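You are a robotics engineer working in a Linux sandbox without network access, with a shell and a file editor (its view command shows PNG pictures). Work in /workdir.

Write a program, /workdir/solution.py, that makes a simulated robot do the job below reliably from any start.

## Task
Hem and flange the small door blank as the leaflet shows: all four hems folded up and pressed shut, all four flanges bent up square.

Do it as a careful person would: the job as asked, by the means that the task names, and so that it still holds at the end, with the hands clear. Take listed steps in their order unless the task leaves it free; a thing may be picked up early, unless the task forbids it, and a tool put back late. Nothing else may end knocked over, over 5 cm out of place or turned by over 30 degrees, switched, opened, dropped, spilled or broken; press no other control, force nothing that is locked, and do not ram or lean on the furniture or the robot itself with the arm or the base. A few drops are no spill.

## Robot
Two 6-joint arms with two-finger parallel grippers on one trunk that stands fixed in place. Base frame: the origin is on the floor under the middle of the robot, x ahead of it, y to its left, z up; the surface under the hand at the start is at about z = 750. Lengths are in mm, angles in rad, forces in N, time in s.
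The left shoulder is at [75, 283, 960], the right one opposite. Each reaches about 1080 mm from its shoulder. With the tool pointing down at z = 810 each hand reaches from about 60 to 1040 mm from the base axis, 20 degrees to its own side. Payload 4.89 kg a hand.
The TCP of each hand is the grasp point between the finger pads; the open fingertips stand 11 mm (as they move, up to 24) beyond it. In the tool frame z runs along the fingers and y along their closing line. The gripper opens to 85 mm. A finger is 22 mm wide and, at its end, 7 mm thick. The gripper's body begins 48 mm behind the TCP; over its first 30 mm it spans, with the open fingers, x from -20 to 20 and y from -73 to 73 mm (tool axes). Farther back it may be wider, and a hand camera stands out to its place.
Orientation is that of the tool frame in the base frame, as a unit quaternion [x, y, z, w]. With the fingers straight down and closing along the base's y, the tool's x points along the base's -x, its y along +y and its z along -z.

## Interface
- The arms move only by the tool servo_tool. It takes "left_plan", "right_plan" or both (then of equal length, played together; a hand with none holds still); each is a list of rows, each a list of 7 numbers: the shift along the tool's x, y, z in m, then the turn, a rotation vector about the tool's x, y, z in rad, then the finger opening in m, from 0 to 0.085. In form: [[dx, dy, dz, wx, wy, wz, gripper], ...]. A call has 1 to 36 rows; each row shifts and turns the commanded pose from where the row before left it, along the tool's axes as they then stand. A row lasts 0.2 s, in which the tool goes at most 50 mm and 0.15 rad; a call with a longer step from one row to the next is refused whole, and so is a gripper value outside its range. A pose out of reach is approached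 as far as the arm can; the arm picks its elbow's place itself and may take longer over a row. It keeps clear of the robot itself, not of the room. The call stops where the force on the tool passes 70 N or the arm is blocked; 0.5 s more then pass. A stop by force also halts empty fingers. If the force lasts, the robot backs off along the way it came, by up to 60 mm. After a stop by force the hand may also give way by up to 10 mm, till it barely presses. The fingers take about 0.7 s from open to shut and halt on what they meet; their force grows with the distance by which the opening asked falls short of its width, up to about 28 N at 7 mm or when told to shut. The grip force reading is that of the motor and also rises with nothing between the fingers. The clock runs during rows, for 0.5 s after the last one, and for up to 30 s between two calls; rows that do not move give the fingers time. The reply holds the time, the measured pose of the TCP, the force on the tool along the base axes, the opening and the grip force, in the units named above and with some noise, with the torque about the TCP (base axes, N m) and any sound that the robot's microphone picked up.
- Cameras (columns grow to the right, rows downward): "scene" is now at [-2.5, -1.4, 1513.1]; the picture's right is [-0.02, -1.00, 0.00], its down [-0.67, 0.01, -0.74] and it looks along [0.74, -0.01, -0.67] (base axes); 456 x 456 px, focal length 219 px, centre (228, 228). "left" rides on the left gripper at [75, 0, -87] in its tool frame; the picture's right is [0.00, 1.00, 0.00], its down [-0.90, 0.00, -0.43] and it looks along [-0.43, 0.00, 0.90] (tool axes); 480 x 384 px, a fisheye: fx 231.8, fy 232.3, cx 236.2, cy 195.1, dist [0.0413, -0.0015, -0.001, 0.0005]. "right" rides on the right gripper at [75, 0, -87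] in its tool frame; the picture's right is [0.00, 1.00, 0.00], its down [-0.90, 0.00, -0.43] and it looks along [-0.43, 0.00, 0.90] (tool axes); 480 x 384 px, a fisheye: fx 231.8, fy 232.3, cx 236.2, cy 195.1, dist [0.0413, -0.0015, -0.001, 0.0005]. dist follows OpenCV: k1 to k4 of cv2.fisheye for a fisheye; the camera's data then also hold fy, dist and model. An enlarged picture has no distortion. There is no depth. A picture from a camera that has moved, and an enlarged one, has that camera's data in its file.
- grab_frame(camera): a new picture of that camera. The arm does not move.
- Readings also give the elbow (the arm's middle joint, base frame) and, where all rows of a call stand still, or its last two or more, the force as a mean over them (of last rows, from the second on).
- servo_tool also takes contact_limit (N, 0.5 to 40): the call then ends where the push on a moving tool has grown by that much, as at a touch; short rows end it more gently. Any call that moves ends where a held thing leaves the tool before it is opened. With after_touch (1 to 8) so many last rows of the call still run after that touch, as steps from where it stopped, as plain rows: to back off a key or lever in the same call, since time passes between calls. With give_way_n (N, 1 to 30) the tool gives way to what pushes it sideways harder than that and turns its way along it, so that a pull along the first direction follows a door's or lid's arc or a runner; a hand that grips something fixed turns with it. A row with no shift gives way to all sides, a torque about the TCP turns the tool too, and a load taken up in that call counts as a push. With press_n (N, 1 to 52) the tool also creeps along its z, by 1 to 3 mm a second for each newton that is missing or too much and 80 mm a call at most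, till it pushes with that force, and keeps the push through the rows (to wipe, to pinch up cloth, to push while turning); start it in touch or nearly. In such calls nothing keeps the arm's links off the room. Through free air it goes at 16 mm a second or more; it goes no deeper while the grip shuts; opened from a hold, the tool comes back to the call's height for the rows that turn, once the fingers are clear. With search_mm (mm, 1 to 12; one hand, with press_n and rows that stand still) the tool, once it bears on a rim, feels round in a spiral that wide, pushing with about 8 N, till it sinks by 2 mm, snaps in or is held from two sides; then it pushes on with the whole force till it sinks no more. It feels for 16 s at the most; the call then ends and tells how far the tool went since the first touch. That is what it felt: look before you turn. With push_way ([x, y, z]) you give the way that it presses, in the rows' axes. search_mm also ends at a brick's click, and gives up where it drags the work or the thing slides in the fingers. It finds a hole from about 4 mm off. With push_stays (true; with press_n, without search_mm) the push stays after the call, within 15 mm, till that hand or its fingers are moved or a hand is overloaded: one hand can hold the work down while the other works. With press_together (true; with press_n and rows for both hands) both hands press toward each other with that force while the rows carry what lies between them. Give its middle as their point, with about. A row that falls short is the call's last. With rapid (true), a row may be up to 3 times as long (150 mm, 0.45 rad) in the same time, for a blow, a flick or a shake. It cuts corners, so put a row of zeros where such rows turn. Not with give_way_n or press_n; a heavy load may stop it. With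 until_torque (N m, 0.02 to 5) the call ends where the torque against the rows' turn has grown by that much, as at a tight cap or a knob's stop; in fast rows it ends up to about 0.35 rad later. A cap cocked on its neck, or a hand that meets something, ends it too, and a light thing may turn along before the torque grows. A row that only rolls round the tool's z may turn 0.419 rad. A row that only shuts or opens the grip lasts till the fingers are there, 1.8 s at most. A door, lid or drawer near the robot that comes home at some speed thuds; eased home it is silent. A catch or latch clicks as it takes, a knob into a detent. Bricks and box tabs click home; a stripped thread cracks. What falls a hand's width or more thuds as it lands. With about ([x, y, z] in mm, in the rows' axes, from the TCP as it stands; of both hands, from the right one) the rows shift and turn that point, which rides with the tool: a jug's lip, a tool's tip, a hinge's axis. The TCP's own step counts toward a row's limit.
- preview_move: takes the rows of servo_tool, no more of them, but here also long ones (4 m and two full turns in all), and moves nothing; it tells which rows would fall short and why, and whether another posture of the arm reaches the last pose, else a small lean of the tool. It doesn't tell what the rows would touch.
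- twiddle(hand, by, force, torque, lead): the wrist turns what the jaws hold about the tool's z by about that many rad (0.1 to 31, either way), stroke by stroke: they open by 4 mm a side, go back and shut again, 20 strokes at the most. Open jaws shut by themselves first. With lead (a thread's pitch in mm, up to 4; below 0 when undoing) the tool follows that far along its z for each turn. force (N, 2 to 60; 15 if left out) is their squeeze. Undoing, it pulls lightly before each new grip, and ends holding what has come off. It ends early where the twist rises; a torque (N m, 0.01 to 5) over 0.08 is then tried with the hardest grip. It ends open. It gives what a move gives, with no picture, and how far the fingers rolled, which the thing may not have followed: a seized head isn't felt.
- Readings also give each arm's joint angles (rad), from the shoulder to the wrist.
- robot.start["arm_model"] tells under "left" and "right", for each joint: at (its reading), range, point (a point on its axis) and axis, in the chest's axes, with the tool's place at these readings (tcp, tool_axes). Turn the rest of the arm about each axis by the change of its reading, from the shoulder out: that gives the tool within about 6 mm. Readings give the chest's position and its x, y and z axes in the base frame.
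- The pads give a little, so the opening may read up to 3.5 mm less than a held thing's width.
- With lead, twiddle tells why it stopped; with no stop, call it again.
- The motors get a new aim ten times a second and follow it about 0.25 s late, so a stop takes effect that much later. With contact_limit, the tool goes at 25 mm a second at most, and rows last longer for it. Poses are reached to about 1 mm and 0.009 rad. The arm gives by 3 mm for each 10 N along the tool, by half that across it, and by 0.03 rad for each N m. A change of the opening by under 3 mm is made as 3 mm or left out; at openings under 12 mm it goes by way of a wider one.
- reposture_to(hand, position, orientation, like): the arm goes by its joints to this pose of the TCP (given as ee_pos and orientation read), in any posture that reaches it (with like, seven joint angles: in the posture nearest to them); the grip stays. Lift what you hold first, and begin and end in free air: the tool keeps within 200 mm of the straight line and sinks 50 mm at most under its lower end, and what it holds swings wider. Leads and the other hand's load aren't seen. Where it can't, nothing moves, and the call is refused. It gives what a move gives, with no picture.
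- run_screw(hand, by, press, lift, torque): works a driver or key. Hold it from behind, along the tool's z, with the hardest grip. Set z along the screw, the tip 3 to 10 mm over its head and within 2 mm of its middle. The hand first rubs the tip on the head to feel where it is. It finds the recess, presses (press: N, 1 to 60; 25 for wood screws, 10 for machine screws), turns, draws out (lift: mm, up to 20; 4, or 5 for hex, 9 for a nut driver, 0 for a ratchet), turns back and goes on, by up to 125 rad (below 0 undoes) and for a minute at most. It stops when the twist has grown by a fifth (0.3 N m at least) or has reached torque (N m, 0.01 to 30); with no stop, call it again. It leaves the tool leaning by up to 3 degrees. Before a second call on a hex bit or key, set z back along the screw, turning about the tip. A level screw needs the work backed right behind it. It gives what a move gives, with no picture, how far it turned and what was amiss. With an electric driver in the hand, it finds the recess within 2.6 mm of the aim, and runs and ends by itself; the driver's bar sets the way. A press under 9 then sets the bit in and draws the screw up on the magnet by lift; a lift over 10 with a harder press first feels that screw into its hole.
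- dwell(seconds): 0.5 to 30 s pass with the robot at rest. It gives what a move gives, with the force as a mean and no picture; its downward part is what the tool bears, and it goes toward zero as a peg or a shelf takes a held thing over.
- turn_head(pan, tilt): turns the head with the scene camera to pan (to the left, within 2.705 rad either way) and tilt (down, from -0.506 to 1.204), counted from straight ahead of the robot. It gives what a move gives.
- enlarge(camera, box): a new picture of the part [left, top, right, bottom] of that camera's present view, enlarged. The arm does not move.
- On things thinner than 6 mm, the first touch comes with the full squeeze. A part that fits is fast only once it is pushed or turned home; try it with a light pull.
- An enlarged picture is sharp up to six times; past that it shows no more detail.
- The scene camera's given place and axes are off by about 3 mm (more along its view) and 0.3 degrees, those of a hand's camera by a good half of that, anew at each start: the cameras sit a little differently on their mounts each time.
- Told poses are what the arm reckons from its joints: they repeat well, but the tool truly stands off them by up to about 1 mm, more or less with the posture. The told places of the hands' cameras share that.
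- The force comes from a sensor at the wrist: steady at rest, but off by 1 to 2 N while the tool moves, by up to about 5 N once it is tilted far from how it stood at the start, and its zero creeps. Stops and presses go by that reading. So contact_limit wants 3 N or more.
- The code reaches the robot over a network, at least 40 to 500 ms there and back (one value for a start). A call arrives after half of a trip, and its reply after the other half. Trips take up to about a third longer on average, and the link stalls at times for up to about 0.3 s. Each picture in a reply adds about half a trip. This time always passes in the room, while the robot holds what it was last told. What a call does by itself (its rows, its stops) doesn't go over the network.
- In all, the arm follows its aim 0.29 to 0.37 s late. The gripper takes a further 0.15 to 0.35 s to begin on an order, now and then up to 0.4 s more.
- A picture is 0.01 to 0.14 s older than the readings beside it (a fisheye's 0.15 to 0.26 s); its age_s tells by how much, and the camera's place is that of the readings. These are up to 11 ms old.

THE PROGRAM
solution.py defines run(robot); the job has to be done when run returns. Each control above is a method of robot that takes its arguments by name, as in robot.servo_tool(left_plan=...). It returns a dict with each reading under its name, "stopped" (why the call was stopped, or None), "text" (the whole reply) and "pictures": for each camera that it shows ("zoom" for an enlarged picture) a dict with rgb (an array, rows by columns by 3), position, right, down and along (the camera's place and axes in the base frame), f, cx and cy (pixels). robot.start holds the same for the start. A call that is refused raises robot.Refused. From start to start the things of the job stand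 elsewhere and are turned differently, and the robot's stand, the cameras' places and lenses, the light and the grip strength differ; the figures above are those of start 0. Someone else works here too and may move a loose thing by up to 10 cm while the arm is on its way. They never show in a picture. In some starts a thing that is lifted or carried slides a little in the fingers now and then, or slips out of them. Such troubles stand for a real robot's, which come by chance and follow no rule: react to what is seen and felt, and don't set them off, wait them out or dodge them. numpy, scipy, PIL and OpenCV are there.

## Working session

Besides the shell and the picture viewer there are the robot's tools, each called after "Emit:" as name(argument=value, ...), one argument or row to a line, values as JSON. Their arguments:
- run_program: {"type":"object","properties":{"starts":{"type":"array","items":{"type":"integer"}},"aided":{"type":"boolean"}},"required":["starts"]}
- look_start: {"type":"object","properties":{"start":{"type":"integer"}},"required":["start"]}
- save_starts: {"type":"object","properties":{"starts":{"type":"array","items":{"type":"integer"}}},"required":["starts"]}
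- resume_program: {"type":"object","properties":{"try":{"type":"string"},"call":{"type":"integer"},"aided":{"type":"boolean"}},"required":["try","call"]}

Start 0 reads:
clock: 0.0
left_ee_pos: [519.1, 334.7, 1096.6]
left_orientation: [-0.001, 1.0, 0.0, 0.0]
left_contact_force: [0.0, 0.0, 0.0]
left_torque: [0.0, 0.0, 0.0]
left_width: 85.1
left_grip_force: 0.1
left_joint angles: [-0.108, -0.099, 0.0, 1.784, 1.684, 1.571, -0.106]
left_elbow: [19.0, 407.9, 1383.1]
right_ee_pos: [581.0, -182.2, 1132.0]
right_orientation: [0.001, 1.0, 0.0, 0.0]
right_contact_force: [0.0, 0.0, 0.0]
right_torque: [0.0, 0.0, 0.0]
right_width: 85.1
right_grip_force: 0.1
right_joint angles: [0.192, 0.154, 0.0, 1.433, 1.587, 1.571, 0.194]
right_elbow: [122.1, -400.9, 1380.1]
chest position: [0.1, 0.0, 959.8]
chest axes: [[1.0, -0.0003, 0.0], [0.0003, 1.0, 0.0], [0.0, 0.0, 1.0]]
head pan, tilt: [-0.017, 0.737]
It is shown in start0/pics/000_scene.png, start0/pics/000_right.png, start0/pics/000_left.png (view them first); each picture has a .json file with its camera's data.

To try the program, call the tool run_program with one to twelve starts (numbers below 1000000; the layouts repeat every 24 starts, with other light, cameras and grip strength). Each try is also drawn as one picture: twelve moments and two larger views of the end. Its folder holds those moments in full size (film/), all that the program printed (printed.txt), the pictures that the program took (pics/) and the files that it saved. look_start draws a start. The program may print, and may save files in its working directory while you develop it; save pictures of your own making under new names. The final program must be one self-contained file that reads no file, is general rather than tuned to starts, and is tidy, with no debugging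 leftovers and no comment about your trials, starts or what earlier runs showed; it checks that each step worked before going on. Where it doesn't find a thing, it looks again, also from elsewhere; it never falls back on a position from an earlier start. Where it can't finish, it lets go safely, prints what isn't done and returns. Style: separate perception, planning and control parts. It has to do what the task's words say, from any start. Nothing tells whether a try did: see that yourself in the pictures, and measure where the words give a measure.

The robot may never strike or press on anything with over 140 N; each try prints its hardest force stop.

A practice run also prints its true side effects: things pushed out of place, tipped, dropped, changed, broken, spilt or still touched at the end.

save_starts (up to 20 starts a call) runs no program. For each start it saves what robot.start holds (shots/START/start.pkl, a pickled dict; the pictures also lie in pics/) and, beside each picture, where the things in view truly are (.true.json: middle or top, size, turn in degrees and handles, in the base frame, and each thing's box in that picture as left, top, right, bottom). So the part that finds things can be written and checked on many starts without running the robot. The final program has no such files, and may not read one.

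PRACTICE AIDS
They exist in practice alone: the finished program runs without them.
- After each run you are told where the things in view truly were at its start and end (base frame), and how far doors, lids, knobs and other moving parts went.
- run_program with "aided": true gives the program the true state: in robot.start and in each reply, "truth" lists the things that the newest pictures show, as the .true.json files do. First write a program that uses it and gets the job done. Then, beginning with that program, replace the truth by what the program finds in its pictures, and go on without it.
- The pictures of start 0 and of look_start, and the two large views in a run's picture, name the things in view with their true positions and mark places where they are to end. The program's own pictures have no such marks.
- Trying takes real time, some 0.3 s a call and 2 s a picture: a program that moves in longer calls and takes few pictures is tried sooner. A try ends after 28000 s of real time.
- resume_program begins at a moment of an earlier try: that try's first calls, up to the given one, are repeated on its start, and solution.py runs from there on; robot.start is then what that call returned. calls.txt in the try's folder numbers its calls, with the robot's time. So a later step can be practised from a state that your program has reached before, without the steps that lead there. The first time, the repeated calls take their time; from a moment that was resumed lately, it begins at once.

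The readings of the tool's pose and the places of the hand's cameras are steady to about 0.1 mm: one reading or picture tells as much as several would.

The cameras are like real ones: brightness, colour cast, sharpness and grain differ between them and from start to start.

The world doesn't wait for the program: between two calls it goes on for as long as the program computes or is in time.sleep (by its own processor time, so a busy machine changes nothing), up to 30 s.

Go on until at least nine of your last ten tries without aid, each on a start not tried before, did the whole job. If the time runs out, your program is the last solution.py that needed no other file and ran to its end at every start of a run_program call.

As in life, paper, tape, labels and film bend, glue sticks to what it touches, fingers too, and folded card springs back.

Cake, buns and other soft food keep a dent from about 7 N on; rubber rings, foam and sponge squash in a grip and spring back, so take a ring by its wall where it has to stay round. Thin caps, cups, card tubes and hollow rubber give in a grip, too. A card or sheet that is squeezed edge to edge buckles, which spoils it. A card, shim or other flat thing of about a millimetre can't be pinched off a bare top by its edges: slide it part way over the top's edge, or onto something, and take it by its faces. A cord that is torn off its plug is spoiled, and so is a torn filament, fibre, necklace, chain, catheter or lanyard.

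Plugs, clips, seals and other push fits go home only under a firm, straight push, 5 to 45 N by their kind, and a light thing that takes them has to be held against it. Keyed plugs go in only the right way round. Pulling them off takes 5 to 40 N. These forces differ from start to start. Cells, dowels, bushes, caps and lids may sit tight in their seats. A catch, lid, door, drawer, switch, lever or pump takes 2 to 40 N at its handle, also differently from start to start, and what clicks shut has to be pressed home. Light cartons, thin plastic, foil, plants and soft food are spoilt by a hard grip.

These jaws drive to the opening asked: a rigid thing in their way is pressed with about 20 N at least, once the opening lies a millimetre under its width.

```bash
cd /workdir; ls -laR . | head -50; cat start0/pics/*.json
```

```text
.:
total 16
drwxr-xr-x  4 agent agent 4096 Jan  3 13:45 .
drwxr-xr-x 22 root  root  4096 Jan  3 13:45 ..
drwxr-xr-x  2 agent agent 4096 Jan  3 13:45 pics
drwxr-xr-x  3 agent agent 4096 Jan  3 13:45 start0

./pics:
total 8
drwxr-xr-x 2 agent agent 4096 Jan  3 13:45 .
drwxr-xr-x 4 agent agent 4096 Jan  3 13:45 ..

./start0:
total 12
drwxr-xr-x 3 agent agent 4096 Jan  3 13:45 .
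drwxr-xr-x 4 agent agent 4096 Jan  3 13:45 ..
drwxr-xr-x 2 agent agent 4096 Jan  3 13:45 pics

./start0/pics:
total 916
drwxr-xr-x 2 agent agent   4096 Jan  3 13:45 .
drwxr-xr-x 3 agent agent   4096 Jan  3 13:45 ..
-rw-r--r-- 1 agent agent    271 Jan  1  1970 000_left.json
-rw-r--r-- 1 agent agent 249193 Jan  1  1970 000_left.png
-rw-r--r-- 1 agent agent    272 Jan  1  1970 000_right.json
-rw-r--r-- 1 agent agent 307230 Jan  1  1970 000_right.png
-rw-r--r-- 1 agent agent    194 Jan  1  1970 000_scene.json
-rw-r--r-- 1 agent agent 354594 Jan  1  1970 000_scene.png
{"position": [443.8, 333.7, 1184.0], "right": [-0.0014, 1.0, -0.0025], "down": [0.9027, 0.0023, 0.4302], "along": [0.4302, -0.0016, -0.9027], "f": 231.8, "cx": 236.2, "cy": 195.1, "fy": 232.3, "dist": [0.0413, -0.0015, -0.001, 0.0005], "model": "fisheye", "age_s": 0.219}{"position": [504.3, -181.6, 1218.7], "right": [0.0009, 1.0, -0.0016], "down": [0.9024, -0.0001, 0.4308], "along": [0.4308, -0.0019, -0.9024], "f": 231.8, "cx": 236.2, "cy": 195.1, "fy": 232.3, "dist": [0.0413, -0.0015, -0.001, 0.0005], "model": "fisheye", "age_s": 0.196}{"position": [-2.5, -1.4, 1513.1], "right": [-0.018, -0.9998, 0.0], "down": [-0.6715, 0.0121, -0.7409], "along": [0.7408, -0.0134, -0.6716], "f": 219.2, "cx": 228.0, "cy": 228.0, "age_s": 0.054}
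```

View /workdir/start0/pics/000_scene.png

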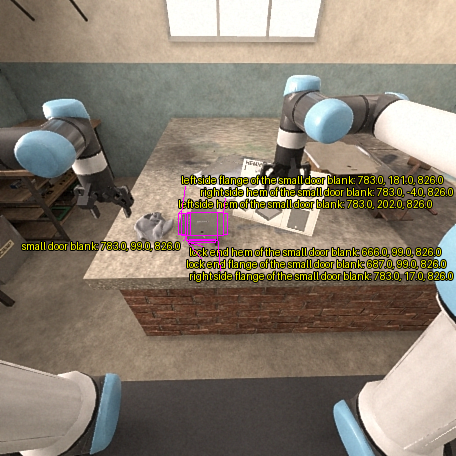

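View /workdir/start0/pics/000_right.png

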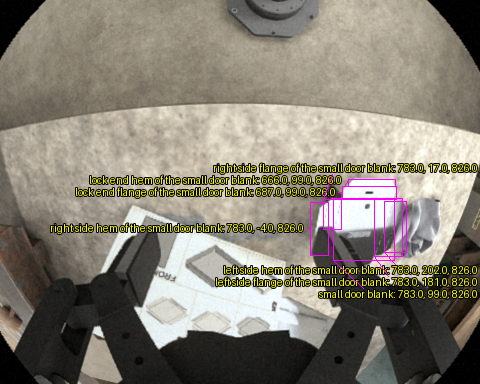

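View /workdir/start0/pics/000_left.png

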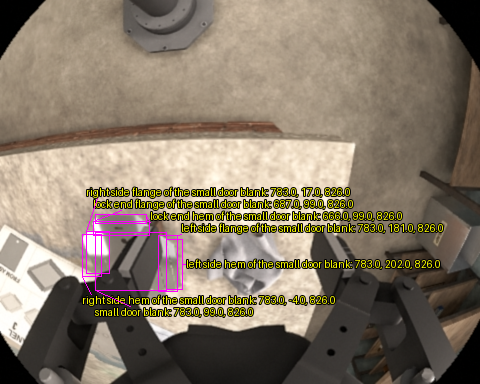

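Emit:
save_starts(
  starts=[0,1,2,3,4,5,6,7,8,9,10,11],
)

```text
shots/0: start.pkl, pics/000_scene.true.json, pics/000_right.true.json, pics/000_left.true.json
shots/1: start.pkl, pics/000_scene.true.json, pics/000_right.true.json, pics/000_left.true.json
shots/2: start.pkl, pics/000_scene.true.json, pics/000_right.true.json, pics/000_left.true.json
shots/3: start.pkl, pics/000_scene.true.json, pics/000_right.true.json, pics/000_left.true.json
shots/4: start.pkl, pics/000_scene.true.json, pics/000_right.true.json, pics/000_left.true.json
shots/5: start.pkl, pics/000_scene.true.json, pics/000_right.true.json, pics/000_left.true.json
shots/6: start.pkl, pics/000_scene.true.json, pics/000_right.true.json, pics/000_left.true.json
shots/7: start.pkl, pics/000_scene.true.json, pics/000_right.true.json, pics/000_left.true.json
shots/8: start.pkl, pics/000_scene.true.json, pics/000_right.true.json, pics/000_left.true.json
shots/9: start.pkl, pics/000_scene.true.json, pics/000_right.true.json, pics/000_left.true.json
shots/10: start.pkl, pics/000_scene.true.json, pics/000_right.true.json, pics/000_left.true.json
shots/11: start.pkl, pics/000_scene.true.json, pics/000_right.true.json, pics/000_left.true.json
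```

```bash
cd /workdir; cat > solution.py <<'EOF'
import numpy as np
from PIL import Image
def run(robot):
    s = robot.start
    print({k: v for k, v in s.items() if k not in ('pictures',)})
    r = robot.enlarge(camera="scene", box=[120, 140, 340, 300])
    print(r['text'])
    r = robot.enlarge(camera="scene", box=[165, 185, 245, 265])
    r = robot.enlarge(camera="scene", box=[225, 150, 325, 250])
    r = robot.enlarge(camera="right", box=[90, 190, 330, 384])
    r = robot.enlarge(camera="right", box=[290, 160, 430, 280])
    r = robot.enlarge(camera="left", box=[60, 190, 200, 310])
EOF
nproc; free -g; python -V; pip list 2>/dev/null
```

```text
2
               total        used        free      shared  buff/cache   available
Mem:               3           0           3           0           0           3
Swap:              0           0           0
Python 3.13.15
```

Emit:
run_program(
  starts=[0],
  aided=true,
)

```text
start 0: the program ran to its end; ended at 3 s after 6 calls; force stops 0; side effects: none; picture: runs/002_start0/film.png
truly, at the start (base frame, mm): lock end hem of the small door blank middle [666.0, 99.0, 826.0], turned to -0.0 degrees (shut 0.0, open 90.0); lock end flange of the small door blank middle [687.0, 99.0, 826.0], turned to -0.0 degrees (shut 0.0, open 90.0); left side hem of the small door blank middle [783.0, 202.0, 826.0], turned to -0.0 degrees (shut 0.0, open 90.0); right side hem of the small door blank middle [783.0, -4.0, 826.0], turned to -0.0 degrees (shut 0.0, open 90.0); left side flange of the small door blank middle [783.0, 181.0, 826.0], turned to -0.0 degrees (shut 0.0, open 90.0); right side flange of the small door blank middle [783.0, 17.0, 826.0], turned to -0.0 degrees (shut 0.0, open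 90.0); small door blank middle [783.0, 99.0, 826.0], turned -90.0 degrees
truly, at the end (base frame, mm): lock end hem of the small door blank middle [666.0, 99.0, 826.0], turned to -0.0 degrees (shut 0.0, open 90.0); lock end flange of the small door blank middle [687.0, 99.0, 826.0], turned to -0.0 degrees (shut 0.0, open 90.0); left side hem of the small door blank middle [783.0, 202.0, 826.0], turned to -0.0 degrees (shut 0.0, open 90.0); right side hem of the small door blank middle [783.0, -4.0, 826.0], turned to -0.0 degrees (shut 0.0, open 90.0); left side flange of the small door blank middle [783.0, 181.0, 826.0], turned to -0.0 degrees (shut 0.0, open 90.0); right side flange of the small door blank middle [783.0, 17.0, 826.0], turned to -0.0 degrees (shut 0.0, open 90.0); small door blank middle [783.0, 99.0, 826.0], turned -90.0 degrees
truly, parts that move: lock end hem of the small door blank turns from 0 (shut) to 90 (open) degrees: -0 at the start, -0 to -0 on the way, -0 at the end; lock end flange of the small door blank turns from 0 (shut) to 90 (open) degrees: -0 at the start, -0 to -0 on the way, -0 at the end; left side hem of the small door blank turns from 0 (shut) to 90 (open) degrees: -0 at the start, -0 to -0 on the way, -0 at the end; right side hem of the small door blank turns from 0 (shut) to 90 (open) degrees: -0 at the start, -0 to -0 on the way, -0 at the end; left side flange of the small door blank turns from 0 (shut) to 90 (open) degrees: -0 at the start, -0 to -0 on the way, -0 at the end; right side flange of the small door blank turns from 0 (shut) to 90 (open) degrees: -0 at the start, -0 to -0 on the way, -0 at the end
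.0, 90.0]}, {'name': 'left side hem of the small door blank', 'centre': [783.0, 202.0, 826.0], 'moves': 'turns', 'axis': [1.0, 0.0, 0.0], 'pivot': [783.0, 195.0, 826.0], 'now': -0.0, 'shut_open': [0.0, 90.0]}, {'name': 'right side hem of the small door blank', 'centre': [783.0, -4.0, 826.0], 'moves': 'turns', 'axis': [-1.0, 0.0, 0.0], 'pivot': [783.0, 3.0, 826.0], 'now': -0.0, 'shut_open': [0.0, 90.0]}, {'name': 'left side flange of the small door blank', 'centre': [783.0, 181.0, 826.0], 'moves': 'turns', 'axis': [1.0, 0.0, 0.0], 'pivot': [783.0, 167.0, 826.0], 'now': -0.0, 'shut_open': [0.0, 90.0]}, {'name': 'right side flange of the small door blank', 'centre': [783.0, 17.0, 826.0], 'moves': 'turns', 'axis': [-1.0, 0.0, 0.0], 'pivot': [783.0, 31.0, 826.0], 'now': -0.0, 'shut_open': [0.0, 90.0]}, {'name': 'small door blank', 'centre': [783.0, 99.0, 826.0], 'size': [136.0, 164.0, 1.0], 'yaw': -90.0, 'tilt': 0, 'foot_top_z': [825.0, 826.0]}], 'arm_model': {'left': {'at': [-0.10786, -0.09983, 0.0, 1.7839, 1.68389, 1.5701, -0.10664], 'range': [[-2.96706, 2.96706], [-1.65806, 1.95477], [0.0, 0.0], [0.03491, 2.86234], [-1.15192, 4.76475], [-2.96706, 2.96706], [-3.05433, 3.05433]], 'point': [[60.0, 420.0, 0.0], [74.9, 282.8, 0.0], [74.9, 282.8, 0.0], [18.6, 408.5, 422.9], [405.9, 450.4, 378.6], [419.5, 324.2, 378.6], [519.0, 334.9, 278.6]], 'axis': [[0.0, 0.0, -1.0], [-0.1077, 0.9942, 0.0], [0.0, 0.0, 0.0], [-0.1077, 0.9942, 0.0], [0.1077, -0.9942, 0.0], [0.9942, 0.1077, -0.0001], [0.0001, 0.0007, 1.0]], 'slides': [False, False, False, False, False, False, False], 'tcp': [518.9, 334.8, 136.5], 'tool_axes': [[-1.0, -0.0012, 0.0001], [-0.0012, 1.0, -0.0007], [-0.0001, -0.0007, -1.0]]}, 'right': {'at': [0.19234, 0.15341, 0.0, 1.43309, 1.5865, 1.57097, 0.19356], 'range': [[-2.96706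, 2.96706], [-1.65806, 1.95477], [0.0, 0.0], [0.03491, 2.86234], [-1.15192, 4.76475], [-2.96706, 2.96706], [-3.05433, 3.05433]], 'point': [[60.0, -420.0, 0.0], [33.6, -284.5, 0.0], [33.6, -284.5, 0.0], [122.4, -400.7, 420.0], [507.1, -325.8, 413.9], [482.8, -201.1, 413.9], [581.0, -182.0, 313.9]], 'axis': [[0.0, 0.0, 1.0], [-0.1912, 0.9816, 0.0], [0.0, 0.0, 0.0], [-0.1912, 0.9816, 0.0], [0.1912, -0.9816, 0.0], [-0.9816, -0.1912, -0.0002], [0.0002, -0.0001, -1.0]], 'slides': [False, False, False, False, False, False, False], 'tcp': [581.0, -182.0, 171.9], 'tool_axes': [[-1.0, 0.0012, -0.0002], [0.0012, 1.0, -0.0001], [0.0002, -0.0001, -1.0]]}}}
2.07 times; it has an f, cx and cy of its own
```

```bash
cd /workdir; ls -R runs/002_start0; cat runs/002_start0/printed.txt; cat runs/002_start0/calls.txt; cat shots/0/pics/000_scene.true.json
```

```text
runs/002_start0:
calls.txt
film
film.png
pics
printed.txt
solution.py

runs/002_start0/film:
00_0s.png
01_0s.png
02_0s.png
03_0s.png
04_0s.png
05_0s.png
06_3s.png
07_3s.png
08_3s.png
09_3s.png
10_3s.png
11_3s.png

runs/002_start0/pics:
000_left.json
000_left.png
000_right.json
000_right.png
000_scene.json
000_scene.png
001_zoom.json
001_zoom.png
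002_zoom.json
002_zoom.png
003_zoom.json
003_zoom.png
004_zoom.json
004_zoom.png
005_zoom.json
005_zoom.png
006_zoom.json
006_zoom.png
{'stopped': None, 'text': 'clock: 0.0\nleft_ee_pos: [519.1, 334.7, 1096.6]\nleft_orientation: [-0.001, 1.0, 0.0, 0.0]\nleft_contact_force: [0.0, 0.0, 0.0]\nleft_torque: [0.0, 0.0, 0.0]\nleft_width: 85.1\nleft_grip_force: 0.1\nleft_joint angles: [-0.108, -0.099, 0.0, 1.784, 1.684, 1.571, -0.106]\nleft_elbow: [19.0, 407.9, 1383.1]\nright_ee_pos: [581.0, -182.2, 1132.0]\nright_orientation: [0.001, 1.0, 0.0, 0.0]\nright_contact_force: [0.0, 0.0, 0.0]\nright_torque: [0.0, 0.0, 0.0]\nright_width: 85.1\nright_grip_force: 0.1\nright_joint angles: [0.192, 0.154, 0.0, 1.433, 1.587, 1.571, 0.194]\nright_elbow: [122.1, -400.9, 1380.1]\nchest position: [0.1, 0.0, 959.8]\nchest axes: [[1.0, -0.0003, 0.0], [0.0003, 1.0, 0.0], [0.0, 0.0, 1.0]]\nhead pan, tilt: [-0.017, 0.737]', 'clock': 0.0, 'left_ee_pos': [519.1, 334.7, 1096.6], 'left_orientation': [-0.001, 1.0, 0.0, 0.0], 'left_contact_force': [0.0, 0.0, 0.0], 'left_torque': [0.0, 0.0, 0.0], 'left_width': 85.1, 'left_grip_force': 0.1, 'left_joint angles': [-0.108, -0.099, 0.0, 1.784, 1.684, 1.571, -0.106], 'left_elbow': [19.0, 407.9, 1383.1], 'right_ee_pos': [581.0, -182.2, 1132.0], 'right_orientation': [0.001, 1.0, 0.0, 0.0], 'right_contact_force': [0.0, 0.0, 0.0], 'right_torque': [0.0, 0.0, 0.0], 'right_width': 85.1, 'right_grip_force': 0.1, 'right_joint angles': [0.192, 0.154, 0.0, 1.433, 1.587, 1.571, 0.194], 'right_elbow': [122.1, -400.9, 1380.1], 'chest position': [0.1, 0.0, 959.8], 'chest axes': [[1.0, -0.0003, 0.0], [0.0003, 1.0, 0.0], [0.0, 0.0, 1.0]], 'head pan, tilt': [-0.017, 0.737], 'truth': [{'name': 'lock end hem of the small door blank', 'centre': [666.0, 99.0, 826.0], 'moves': 'turns',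 'axis': [0.0, 1.0, 0.0], 'pivot': [673.0, 99.0, 826.0], 'now': -0.0, 'shut_open': [0.0, 90.0]}, {'name': 'lock end flange of the small door blank', 'centre': [687.0, 99.0, 826.0], 'moves': 'turns', 'axis': [0.0, 1.0, 0.0], 'pivot': [701.0, 99.0, 826.0], 'now': -0.0, 'shut_open': [0.0, 90.0]}, {'name': 'left side hem of the small door blank', 'centre': [783.0, 202.0, 826.0], 'moves': 'turns', 'axis': [1.0, 0.0, 0.0], 'pivot': [783.0, 195.0, 826.0], 'now': -0.0, 'shut_open': [0.0, 90.0]}, {'name': 'right side hem of the small door blank', 'centre': [783.0, -4.0, 826.0], 'moves': 'turns', 'axis': [-1.0, 0.0, 0.0], 'pivot': [783.0, 3.0, 826.0], 'now': -0.0, 'shut_open': [0.0, 90.0]}, {'name': 'left side flange of the small door blank', 'centre': [783.0, 181.0, 826.0], 'moves': 'turns', 'axis': [1.0, 0.0, 0.0], 'pivot': [783.0, 167.0, 826.0], 'now': -0.0, 'shut_open': [0.0, 90.0]}, {'name': 'right side flange of the small door blank', 'centre': [783.0, 17.0, 826.0], 'moves': 'turns', 'axis': [-1.0, 0.0, 0.0], 'pivot': [783.0, 31.0, 826.0], 'now': -0.0, 'shut_open': [0.0, 90.0]}, {'name': 'small door blank', 'centre': [783.0, 99.0, 826.0], 'size': [136.0, 164.0, 1.0], 'yaw': -90.0, 'tilt': 0, 'foot_top_z': [825.0, 826.0]}], 'arm_model': {'left': {'at': [-0.10786, -0.09983, 0.0, 1.7839, 1.68389, 1.5701, -0.10664], 'range': [[-2.96706, 2.96706], [-1.65806, 1.95477], [0.0, 0.0], [0.03491, 2.86234], [-1.15192, 4.76475], [-2.96706, 2.96706], [-3.05433, 3.05433]], 'point': [[60.0, 420.0, 0.0], [74.9, 282.8, 0.0], [74.9, 282.8, 0.0], [18.6, 408.5, 422.9], [405.9, 450.4, 378.6], [419.5, 324.2, 378.6], [519.0, 334.9, 278.6]], 'axis': [[0.0, 0.0, -1.0], [-0.1077, 0.9942, 0.0], [0.0, 0.0, 0.0], [-0.1077, 0.9942, 0.0], [0.1077, -0.9942, 0.0], [0.9942, 0.1077, -0.0001], [0.0001, 0.0007, 1.0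]], 'slides': [False, False, False, False, False, False, False], 'tcp': [518.9, 334.8, 136.5], 'tool_axes': [[-1.0, -0.0012, 0.0001], [-0.0012, 1.0, -0.0007], [-0.0001, -0.0007, -1.0]]}, 'right': {'at': [0.19234, 0.15341, 0.0, 1.43309, 1.5865, 1.57097, 0.19356], 'range': [[-2.96706, 2.96706], [-1.65806, 1.95477], [0.0, 0.0], [0.03491, 2.86234], [-1.15192, 4.76475], [-2.96706, 2.96706], [-3.05433, 3.05433]], 'point': [[60.0, -420.0, 0.0], [33.6, -284.5, 0.0], [33.6, -284.5, 0.0], [122.4, -400.7, 420.0], [507.1, -325.8, 413.9], [482.8, -201.1, 413.9], [581.0, -182.0, 313.9]], 'axis': [[0.0, 0.0, 1.0], [-0.1912, 0.9816, 0.0], [0.0, 0.0, 0.0], [-0.1912, 0.9816, 0.0], [0.1912, -0.9816, 0.0], [-0.9816, -0.1912, -0.0002], [0.0002, -0.0001, -1.0]], 'slides': [False, False, False, False, False, False, False], 'tcp': [581.0, -182.0, 171.9], 'tool_axes': [[-1.0, 0.0012, -0.0002], [0.0012, 1.0, -0.0001], [0.0002, -0.0001, -1.0]]}}}
2.07 times; it has an f, cx and cy of its own
1 0.2 s enlarge
2 0.7 s enlarge
3 1.1 s enlarge
4 1.6 s enlarge
5 2.1 s enlarge
6 2.5 s enlarge
{"time_s": 0.0, "things": [{"name": "lock end hem of the small door blank", "centre": [666.0, 99.0, 826.0], "moves": "turns", "axis": [0.0, 1.0, 0.0], "pivot": [673.0, 99.0, 826.0], "now": -0.0, "shut_open": [0.0, 90.0], "box": [189, 239, 215, 242]}, {"name": "lock end flange of the small door blank", "centre": [687.0, 99.0, 826.0], "moves": "turns", "axis": [0.0, 1.0, 0.0], "pivot": [701.0, 99.0, 826.0], "now": -0.0, "shut_open": [0.0, 90.0], "box": [186, 235, 217, 240]}, {"name": "left side hem of the small door blank", "centre": [783.0, 202.0, 826.0], "moves": "turns", "axis": [1.0, 0.0, 0.0], "pivot": [783.0, 195.0, 826.0], "now": -0.0, "shut_open": [0.0, 90.0], "box": [178, 213, 185, 234]}, {"name": "right side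 hem of the small door blank", "centre": [783.0, -4.0, 826.0], "moves": "turns", "axis": [-1.0, 0.0, 0.0], "pivot": [783.0, 3.0, 826.0], "now": -0.0, "shut_open": [0.0, 90.0], "box": [223, 213, 227, 234]}, {"name": "left side flange of the small door blank", "centre": [783.0, 181.0, 826.0], "moves": "turns", "axis": [1.0, 0.0, 0.0], "pivot": [783.0, 167.0, 826.0], "now": -0.0, "shut_open": [0.0, 90.0], "box": [181, 213, 190, 235]}, {"name": "right side flange of the small door blank", "centre": [783.0, 17.0, 826.0], "moves": "turns", "axis": [-1.0, 0.0, 0.0], "pivot": [783.0, 31.0, 826.0], "now": -0.0, "shut_open": [0.0, 90.0], "box": [217, 212, 223, 235]}, {"name": "small door blank", "centre": [783.0, 99.0, 826.0], "size": [136.0, 164.0, 1.0], "yaw": -90.0, "tilt": 0, "foot_top_z": [825.0, 826.0], "box": [187, 212, 217, 235]}]}
```

View /workdir/runs/002_start0/film.png

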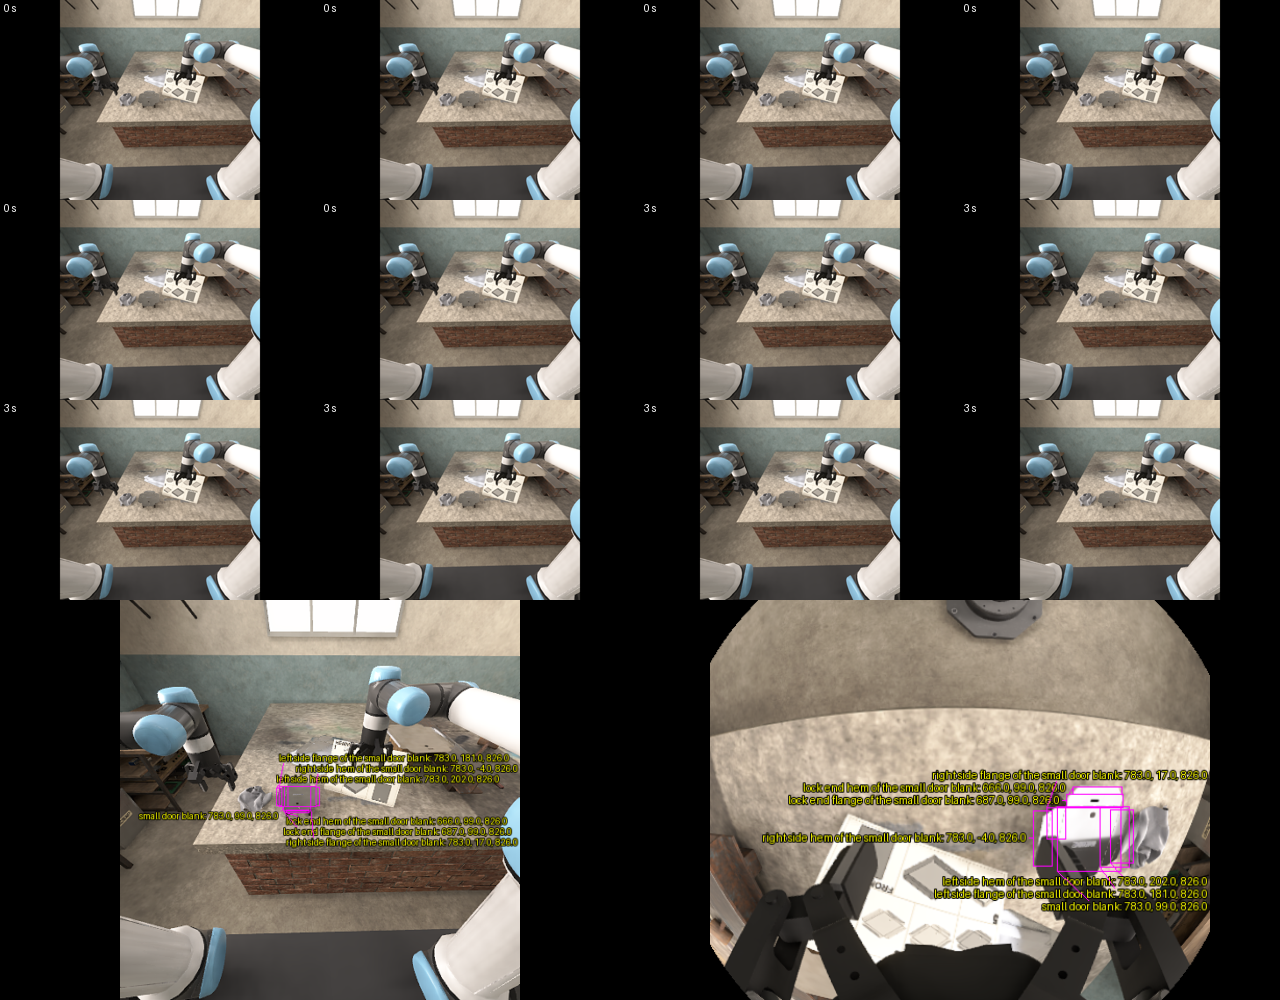

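View /workdir/runs/002_start0/pics/001_zoom.png

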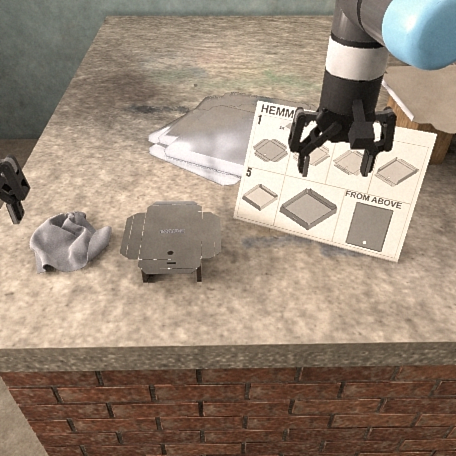

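View /workdir/runs/002_start0/pics/002_zoom.png

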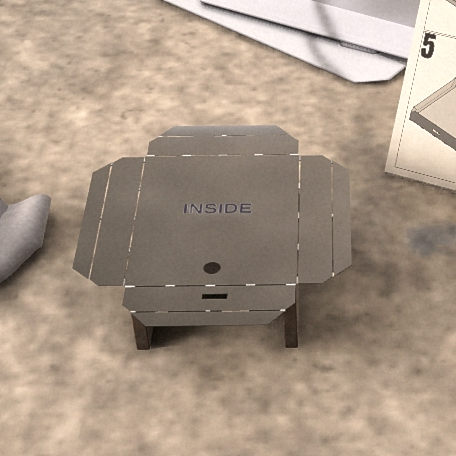

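View /workdir/runs/002_start0/pics/003_zoom.png

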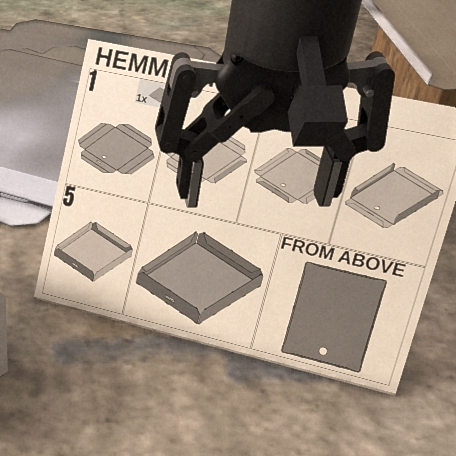

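View /workdir/runs/002_start0/pics/004_zoom.png

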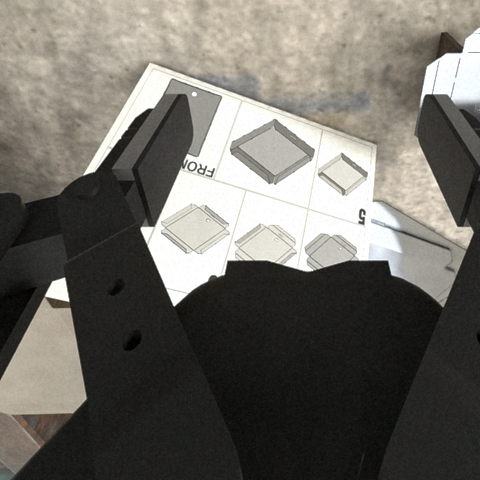

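View /workdir/runs/002_start0/pics/005_zoom.png

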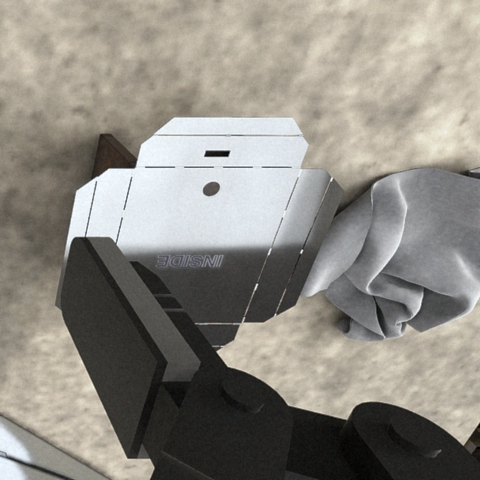

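```bash
cd /workdir; cat > solution.py <<'EOF'
import numpy as np
from PIL import Image
def run(robot):
    r = robot.servo_tool(right_plan=[[0.03,-0.03,-0.01,0,0,0,0.085]]*8)
    print(r['text'], list(r['pictures']))
    r = robot.enlarge(camera="scene", box=[228, 150, 333, 245])
    r = robot.enlarge(camera="scene", box=[238, 160, 288, 210])
    r = robot.enlarge(camera="scene", box=[278, 165, 333, 220])
    r = robot.enlarge(camera="scene", box=[230, 190, 290, 240])
EOF
python - <<'EOF'
import json,glob
for s in range(12):
    d=json.load(open(f'/workdir/shots/{s}/pics/000_scene.true.json'))
    print(s)
    for t in d['things']:
        print('   ',t['name'],t['centre'],t.get('pivot'),t.get('axis'),t.get('size'),t.get('yaw'),t.get('foot_top_z'))
EOF
```

```text
0
    lock end hem of the small door blank [666.0, 99.0, 826.0] [673.0, 99.0, 826.0] [0.0, 1.0, 0.0] None None None
    lock end flange of the small door blank [687.0, 99.0, 826.0] [701.0, 99.0, 826.0] [0.0, 1.0, 0.0] None None None
    left side hem of the small door blank [783.0, 202.0, 826.0] [783.0, 195.0, 826.0] [1.0, 0.0, 0.0] None None None
    right side hem of the small door blank [783.0, -4.0, 826.0] [783.0, 3.0, 826.0] [-1.0, 0.0, 0.0] None None None
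    left side flange of the small door blank [783.0, 181.0, 826.0] [783.0, 167.0, 826.0] [1.0, 0.0, 0.0] None None None
    right side flange of the small door blank [783.0, 17.0, 826.0] [783.0, 31.0, 826.0] [-1.0, 0.0, 0.0] None None None
    small door blank [783.0, 99.0, 826.0] None None [136.0, 164.0, 1.0] -90.0 [825.0, 826.0]
1
    lock end hem of the small door blank [636.0, 75.0, 826.0] [643.0, 75.0, 826.0] [-0.01, 1.0, 0.0] None None None
    right side hem of the small door blank [754.0, -27.0, 826.0] [754.0, -20.0, 826.0] [-1.0, -0.01, 0.0] None None None
    lock end flange of the small door blank [657.0, 75.0, 826.0] [671.0, 75.0, 826.0] [-0.01, 1.0, 0.0] None None None
    right side flange of the small door blank [754.0, -6.0, 826.0] [754.0, 8.0, 826.0] [-1.0, -0.01, 0.0] None None None
    small door blank [753.0, 76.0, 826.0] None None [136.0, 164.0, 1.0] -89.0 [825.0, 826.0]
    left side hem of the small door blank [752.0, 180.0, 826.0] [752.0, 172.0, 826.0] [1.0, 0.01, 0.0] None None None
    left side flange of the small door blank [752.0, 158.0, 826.0] [752.0, 144.0, 826.0] [1.0, 0.01, 0.0] None None None
    channel offcut [753.0, 76.0, 787.0] None None [133.0, 160.0, 75.0] -89.0 [750.0, 825.0]
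    leaflet [871.0, -354.0, 883.0] None None [420.0, 193.0, 265.0] -106.0 [750.0, 1015.0]
2
    right side hem of the small door blank [745.0, 33.0, 826.0] [745.0, 40.0, 826.0] [-1.0, -0.05, 0.0] None None None
    left side hem of the small door blank [735.0, 239.0, 826.0] [736.0, 232.0, 826.0] [1.0, 0.05, 0.0] None None None
    lock end hem of the small door blank [623.0, 130.0, 826.0] [630.0, 131.0, 826.0] [-0.05, 1.0, 0.0] None None None
    right side flange of the small door blank [744.0, 54.0, 826.0] [744.0, 68.0, 826.0] [-1.0, -0.05, 0.0] None None None
    lock end flange of the small door blank [645.0, 131.0, 826.0] [658.0, 132.0, 826.0] [-0.05, 1.0, 0.0] None None None
    left side flange of the small door blank [736.0, 218.0, 826.0] [737.0, 204.0, 826.0] [1.0, 0.05, 0.0] None None None
    cotton rag [795.0, 401.0, 765.0] None None None None None
    small door blank [740.0, 136.0, 826.0] None None [136.0, 164.0, 1.0] -87.0 [825.0, 826.0]
    channel offcut [740.0, 136.0, 787.0] None None [133.0, 160.0, 75.0] -87.0 [750.0, 825.0]
3
    right side hem of the small door blank [671.0, -5.0, 826.0] [671.0, 2.0, 826.0] [-1.0, -0.04, 0.0] None None None
    right side flange of the small door blank [670.0, 17.0, 826.0] [670.0, 30.0, 826.0] [-1.0, -0.04, 0.0] None None None
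    lock end hem of the small door blank [550.0, 94.0, 826.0] [557.0, 94.0, 826.0] [-0.04, 1.0, 0.0] None None None
    lock end flange of the small door blank [571.0, 95.0, 826.0] [585.0, 95.0, 826.0] [-0.04, 1.0, 0.0] None None None
    small door blank [667.0, 98.0, 826.0] None None [136.0, 164.0, 1.0] -88.0 [825.0, 826.0]
    left side hem of the small door blank [663.0, 201.0, 826.0] [663.0, 194.0, 826.0] [1.0, 0.04, 0.0] None None None
    left side flange of the small door blank [664.0, 180.0, 826.0] [664.0, 166.0, 826.0] [1.0, 0.04, 0.0] None None None
    channel offcut [667.0, 98.0, 787.0] None None [133.0, 160.0, 75.0] -88.0 [750.0, 825.0]
    cotton rag [724.0, 363.0, 765.0] None None None None None
    hinge end flange of the small door blank [763.0, 102.0, 826.0] [749.0, 102.0, 826.0] [0.04, -1.0, 0.0] None None None
    hinge end hem of the small door blank [784.0, 103.0, 826.0] [777.0, 103.0, 826.0] [0.04, -1.0, 0.0] None None None
    leaflet [841.0, -294.0, 883.0] None None [420.0, 193.0, 265.0] -108.0 [750.0, 1015.0]
4
    left side hem of the small door blank [738.0, -38.0, 826.0] [737.0, -46.0, 826.0] [1.0, -0.1, 0.0] None None None
    lock end hem of the small door blank [611.0, -130.0, 826.0] [618.0, -131.0, 826.0] [0.1, 1.0, 0.0] None None None
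    left side flange of the small door blank [736.0, -60.0, 826.0] [734.0, -74.0, 826.0] [1.0, -0.1, 0.0] None None None
    lock end flange of the small door blank [633.0, -132.0, 826.0] [646.0, -133.0, 826.0] [0.1, 1.0, 0.0] None None None
    right side hem of the small door blank [718.0, -244.0, 826.0] [719.0, -237.0, 826.0] [-1.0, 0.1, 0.0] None None None
    right side flange of the small door blank [720.0, -223.0, 826.0] [721.0, -209.0, 826.0] [-1.0, 0.1, 0.0] None None None
    leaflet [739.0, -598.0, 883.0] None None [420.0, 193.0, 265.0] -119.0 [750.0, 1015.0]
    small door blank [728.0, -141.0, 826.0] None None [136.0, 164.0, 1.0] -96.0 [825.0, 826.0]
    channel offcut [728.0, -141.0, 787.0] None None [133.0, 160.0, 75.0] -96.0 [750.0, 825.0]
    cotton rag [820.0, 113.0, 765.0] None None None None None
5
    right side hem of the small door blank [723.0, -169.0, 826.0] [723.0, -162.0, 826.0] [-1.0, 0.06, 0.0] None None None
    right side flange of the small door blank [724.0, -148.0, 826.0] [725.0, -134.0, 826.0] [-1.0, 0.06, 0.0] None None None
    lock end hem of the small door blank [612.0, -59.0, 826.0] [619.0, -59.0, 826.0] [0.06, 1.0, 0.0] None None None
    lock end flange of the small door blank [634.0, -60.0, 826.0] [647.0, -61.0, 826.0] [0.06, 1.0, 0.0] None None None
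    leaflet [757.0, -405.0, 883.0] None None [420.0, 193.0, 265.0] -126.0 [750.0, 1015.0]
    small door blank [729.0, -66.0, 826.0] None None [136.0, 164.0, 1.0] -94.0 [825.0, 826.0]
    channel offcut [729.0, -66.0, 787.0] None None [133.0, 160.0, 75.0] -94.0 [750.0, 825.0]
    left side hem of the small door blank [736.0, 37.0, 826.0] [735.0, 30.0, 826.0] [1.0, -0.06, 0.0] None None None
    left side flange of the small door blank [734.0, 15.0, 826.0] [733.0, 2.0, 826.0] [1.0, -0.06, 0.0] None None None
    hinge end flange of the small door blank [825.0, -72.0, 826.0] [811.0, -72.0, 826.0] [-0.06, -1.0, 0.0] None None None
    hinge end hem of the small door blank [846.0, -74.0, 826.0] [839.0, -73.0, 826.0] [-0.06, -1.0, 0.0] None None None
6
    right side hem of the small door blank [641.0, -128.0, 826.0] [642.0, -121.0, 826.0] [-1.0, 0.04, 0.0] None None None
    right side flange of the small door blank [642.0, -107.0, 826.0] [643.0, -93.0, 826.0] [-1.0, 0.04, 0.0] None None None
    left side hem of the small door blank [650.0, 78.0, 826.0] [650.0, 71.0, 826.0] [1.0, -0.04, 0.0] None None None
    lock end hem of the small door blank [529.0, -20.0, 826.0] [536.0, -20.0, 826.0] [0.04, 1.0, 0.0] None None None
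    lock end flange of the small door blank [550.0, -21.0, 826.0] [564.0, -22.0, 826.0] [0.04, 1.0, 0.0] None None None
    left side flange of the small door blank [649.0, 56.0, 826.0] [649.0, 43.0, 826.0] [1.0, -0.04, 0.0] None None None
    small door blank [646.0, -25.0, 826.0] None None [136.0, 164.0, 1.0] -93.0 [825.0, 826.0]
    leaflet [766.0, -361.0, 883.0] None None [420.0, 193.0, 265.0] -112.0 [750.0, 1015.0]
    channel offcut [646.0, -25.0, 787.0] None None [133.0, 160.0, 75.0] -93.0 [750.0, 825.0]
    cotton rag [724.0, 233.0, 765.0] None None None None None
    hinge end flange of the small door blank [742.0, -30.0, 826.0] [728.0, -29.0, 826.0] [-0.04, -1.0, 0.0] None None None
7
    leaflet [749.0, -458.0, 883.0] None None [420.0, 193.0, 265.0] -123.0 [750.0, 1015.0]
    right side hem of the small door blank [703.0, -240.0, 826.0] [704.0, -233.0, 826.0] [-0.99, 0.11, 0.0] None None None
    right side flange of the small door blank [705.0, -219.0, 826.0] [707.0, -205.0, 826.0] [-0.99, 0.11, 0.0] None None None
    left side hem of the small door blank [727.0, -35.0, 826.0] [726.0, -42.0, 826.0] [0.99, -0.11, 0.0] None None None
    lock end hem of the small door blank [598.0, -124.0, 826.0] [606.0, -125.0, 826.0] [0.11, 0.99, 0.0] None None None
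    left side flange of the small door blank [724.0, -56.0, 826.0] [723.0, -70.0, 826.0] [0.99, -0.11, 0.0] None None None
    lock end flange of the small door blank [620.0, -126.0, 826.0] [633.0, -128.0, 826.0] [0.11, 0.99, 0.0] None None None
    small door blank [715.0, -137.0, 826.0] None None [136.0, 164.0, 1.0] -97.0 [825.0, 826.0]
    channel offcut [715.0, -137.0, 787.0] None None [133.0, 160.0, 75.0] -97.0 [750.0, 825.0]
    hinge end flange of the small door blank [810.0, -148.0, 826.0] [796.0, -147.0, 826.0] [-0.11, -0.99, 0.0] None None None
    hinge end hem of the small door blank [831.0, -151.0, 826.0] [824.0, -150.0, 826.0] [-0.11, -0.99, 0.0] None None None
    cotton rag [812.0, 115.0, 765.0] None None None None None
8
    lock end hem of the small door blank [671.0, 161.0, 826.0] [678.0, 161.0, 826.0] [-0.06, 1.0, 0.0] None None None
    lock end flange of the small door blank [692.0, 162.0, 826.0] [706.0, 163.0, 826.0] [-0.06, 1.0, 0.0] None None None
9
    lock end hem of the small door blank [646.0, 61.0, 826.0] [653.0, 62.0, 826.0] [-0.12, 0.99, 0.0] None None None
    lock end flange of the small door blank [667.0, 63.0, 826.0] [681.0, 65.0, 826.0] [-0.12, 0.99, 0.0] None None None
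    right side hem of the small door blank [774.0, -28.0, 826.0] [773.0, -21.0, 826.0] [-0.99, -0.12, 0.0] None None None
    right side flange of the small door blank [771.0, -7.0, 826.0] [770.0, 7.0, 826.0] [-0.99, -0.12, 0.0] None None None
    small door blank [762.0, 74.0, 826.0] None None [136.0, 164.0, 1.0] -83.0 [825.0, 826.0]
    left side hem of the small door blank [750.0, 177.0, 826.0] [751.0, 170.0, 826.0] [0.99, 0.12, 0.0] None None None
    channel offcut [762.0, 74.0, 787.0] None None [133.0, 160.0, 75.0] -83.0 [750.0, 825.0]
    left side flange of the small door blank [752.0, 156.0, 826.0] [754.0, 142.0, 826.0] [0.99, 0.12, 0.0] None None None
10
    left side hem of the small door blank [643.0, 101.0, 826.0] [644.0, 93.0, 826.0] [0.99, 0.12, 0.0] None None None
    left side flange of the small door blank [646.0, 79.0, 826.0] [647.0, 66.0, 826.0] [0.99, 0.12, 0.0] None None None
    lock end hem of the small door blank [539.0, -16.0, 826.0] [546.0, -15.0, 826.0] [-0.12, 0.99, 0.0] None None None
    lock end flange of the small door blank [560.0, -13.0, 826.0] [574.0, -12.0, 826.0] [-0.12, 0.99, 0.0] None None None
    small door blank [655.0, -2.0, 826.0] None None [136.0, 164.0, 1.0] -83.0 [825.0, 826.0]
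    right side hem of the small door blank [667.0, -105.0, 826.0] [667.0, -97.0, 826.0] [-0.99, -0.12, 0.0] None None None
    cotton rag [691.0, 266.0, 765.0] None None None None None
    right side flange of the small door blank [665.0, -83.0, 826.0] [663.0, -70.0, 826.0] [-0.99, -0.12, 0.0] None None None
    channel offcut [655.0, -2.0, 787.0] None None [133.0, 160.0, 75.0] -83.0 [750.0, 825.0]
    hinge end flange of the small door blank [750.0, 9.0, 826.0] [737.0, 8.0, 826.0] [0.12, -0.99, 0.0] None None None
    hinge end hem of the small door blank [772.0, 12.0, 826.0] [765.0, 11.0, 826.0] [0.12, -0.99, 0.0] None None None
    leaflet [818.0, -348.0, 883.0] None None [420.0, 193.0, 265.0] -109.0 [750.0, 1015.0]
11
    left side hem of the small door blank [770.0, 254.0, 826.0] [771.0, 246.0, 826.0] [1.0, 0.05, 0.0] None None None
    cotton rag [829.0, 416.0, 765.0] None None None None None
    left side flange of the small door blank [772.0, 232.0, 826.0] [772.0, 218.0, 826.0] [1.0, 0.05, 0.0] None None None
    lock end hem of the small door blank [659.0, 144.0, 826.0] [666.0, 145.0, 826.0] [-0.05, 1.0, 0.0] None None None
    right side hem of the small door blank [782.0, 47.0, 826.0] [781.0, 55.0, 826.0] [-1.0, -0.05, 0.0] None None None
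    lock end flange of the small door blank [680.0, 145.0, 826.0] [694.0, 146.0, 826.0] [-0.05, 1.0, 0.0] None None None
    right side flange of the small door blank [781.0, 69.0, 826.0] [780.0, 83.0, 826.0] [-1.0, -0.05, 0.0] None None None
```

Emit:
run_program(
  starts=[0],
)

```text
start 0: the program ran to its end; ended at 4 s after 5 calls; force stops 0; side effects: none; picture: runs/003_start0/film.png
truly, at the start (base frame, mm): lock end hem of the small door blank middle [666.0, 99.0, 826.0], turned to -0.0 degrees (shut 0.0, open 90.0); lock end flange of the small door blank middle [687.0, 99.0, 826.0], turned to -0.0 degrees (shut 0.0, open 90.0); left side hem of the small door blank middle [783.0, 202.0, 826.0], turned to -0.0 degrees (shut 0.0, open 90.0); right side hem of the small door blank middle [783.0, -4.0, 826.0], turned to -0.0 degrees (shut 0.0, open 90.0); left side flange of the small door blank middle [783.0, 181.0, 826.0], turned to -0.0 degrees (shut 0.0, open 90.0); right side flange of the small door blank middle [783.0, 17.0, 826.0], turned to -0.0 degrees (shut 0.0, open 90.0); small door blank middle [783.0, 99.0, 826.0], turned -90.0 degrees
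truly, at the end (base frame, mm): lock end hem of the small door blank middle [666.0, 99.0, 826.0], turned to -0.0 degrees (shut 0.0, open 90.0); lock end flange of the small door blank middle [687.0, 99.0, 826.0], turned to -0.0 degrees (shut 0.0, open 90.0); left side hem of the small door blank middle [783.0, 202.0, 826.0], turned to -0.0 degrees (shut 0.0, open 90.0); left side flange of the small door blank middle [783.0, 181.0, 826.0], turned to -0.0 degrees (shut 0.0, open 90.0); small door blank middle [783.0, 99.0, 826.0], turned -90.0 degrees
truly, parts that move: lock end hem of the small door blank turns from 0 (shut) to 90 (open) degrees: -0 at the start, -0 to -0 on the way, -0 at the end; lock end flange of the small door blank turns from 0 (shut) to 90 (open) degrees: -0 at the start, -0 to -0 on the way, -0 at the end; left side hem of the small door blank turns from 0 (shut) to 90 (open) degrees: -0 at the start, -0 to -0 on the way, -0 at the end; right side hem of the small door blank turns from 0 (shut) to 90 (open) degrees: -0 at the start, -0 to -0 on the way, -0 at the end; left side flange of the small door blank turns from 0 (shut) to 90 (open) degrees: -0 at the start, -0 to -0 on the way, -0 at the end; right side flange of the small door blank turns from 0 (shut) to 90 (open) degrees: -0 at the start, -0 to -0 on the way, -0 at the end
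clock: 2.4
left_ee_pos: [519.0, 334.6, 1096.7]
left_orientation: [0.0, 1.0, -0.001, 0.0]
left_contact_force: [0.4, 0.3, 0.3]
left_torque: [-0.05, 0.07, 0.01]
left_width: 85.1
left_grip_force: 0.0
left_joint angles: [-0.108, -0.099, 0.0, 1.784, 1.684, 1.569, -0.106]
left_elbow: [19.1, 409.0, 1383.0]
right_ee_pos: [340.4, -420.6, 1211.4]
right_orientation: [0.001, 1.0, 0.002, 0.002]
right_contact_force: [0.1, 0.0, 0.1]
right_torque: [0.0, 0.02, 0.0]
right_width: 85.1
right_grip_force: 0.0
right_joint angles: [-0.506, -0.555, 0.0, 1.782, 1.229, 1.566, -0.504]
right_elbow: [-133.0, -305.1, 1321.1]
right joints allow a turn about the tool's z of: [3.491, -2.443]
chest position: [0.1, 0.0, 959.8]
chest axes: [[1.0, -0.0001, 0.0], [0.0001, 1.0, 0.0], [0.0, 0.0, 1.0]]
head pan, tilt: [-0.017, 0.737] []
```

```bash
cd /workdir; ls runs/003_start0/pics; python - <<'EOF'
from PIL import Image
import glob
fs=sorted(glob.glob('runs/003_start0/pics/*zoom.png'))
ims=[Image.open(f).resize((760,760),Image.LANCZOS) for f in fs]
W=Image.new('RGB',(1520,1520))
for i,m in enumerate(ims): W.paste(m,((i%2)*760,(i//2)*760))
W.save('pics/leaf.png')
ims=[Image.open(f'shots/{s}/pics/000_scene.png') for s in range(12)]
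W=Image.new('RGB',(456*4,456*3))
for i,m in enumerate(ims): W.paste(m,((i%4)*456,(i//4)*456))
W.save('pics/scenes.png')
EOF
```

```text
000_left.json
000_left.png
000_right.json
000_right.png
000_scene.json
000_scene.png
002_zoom.json
002_zoom.png
003_zoom.json
003_zoom.png
004_zoom.json
004_zoom.png
005_zoom.json
005_zoom.png
```

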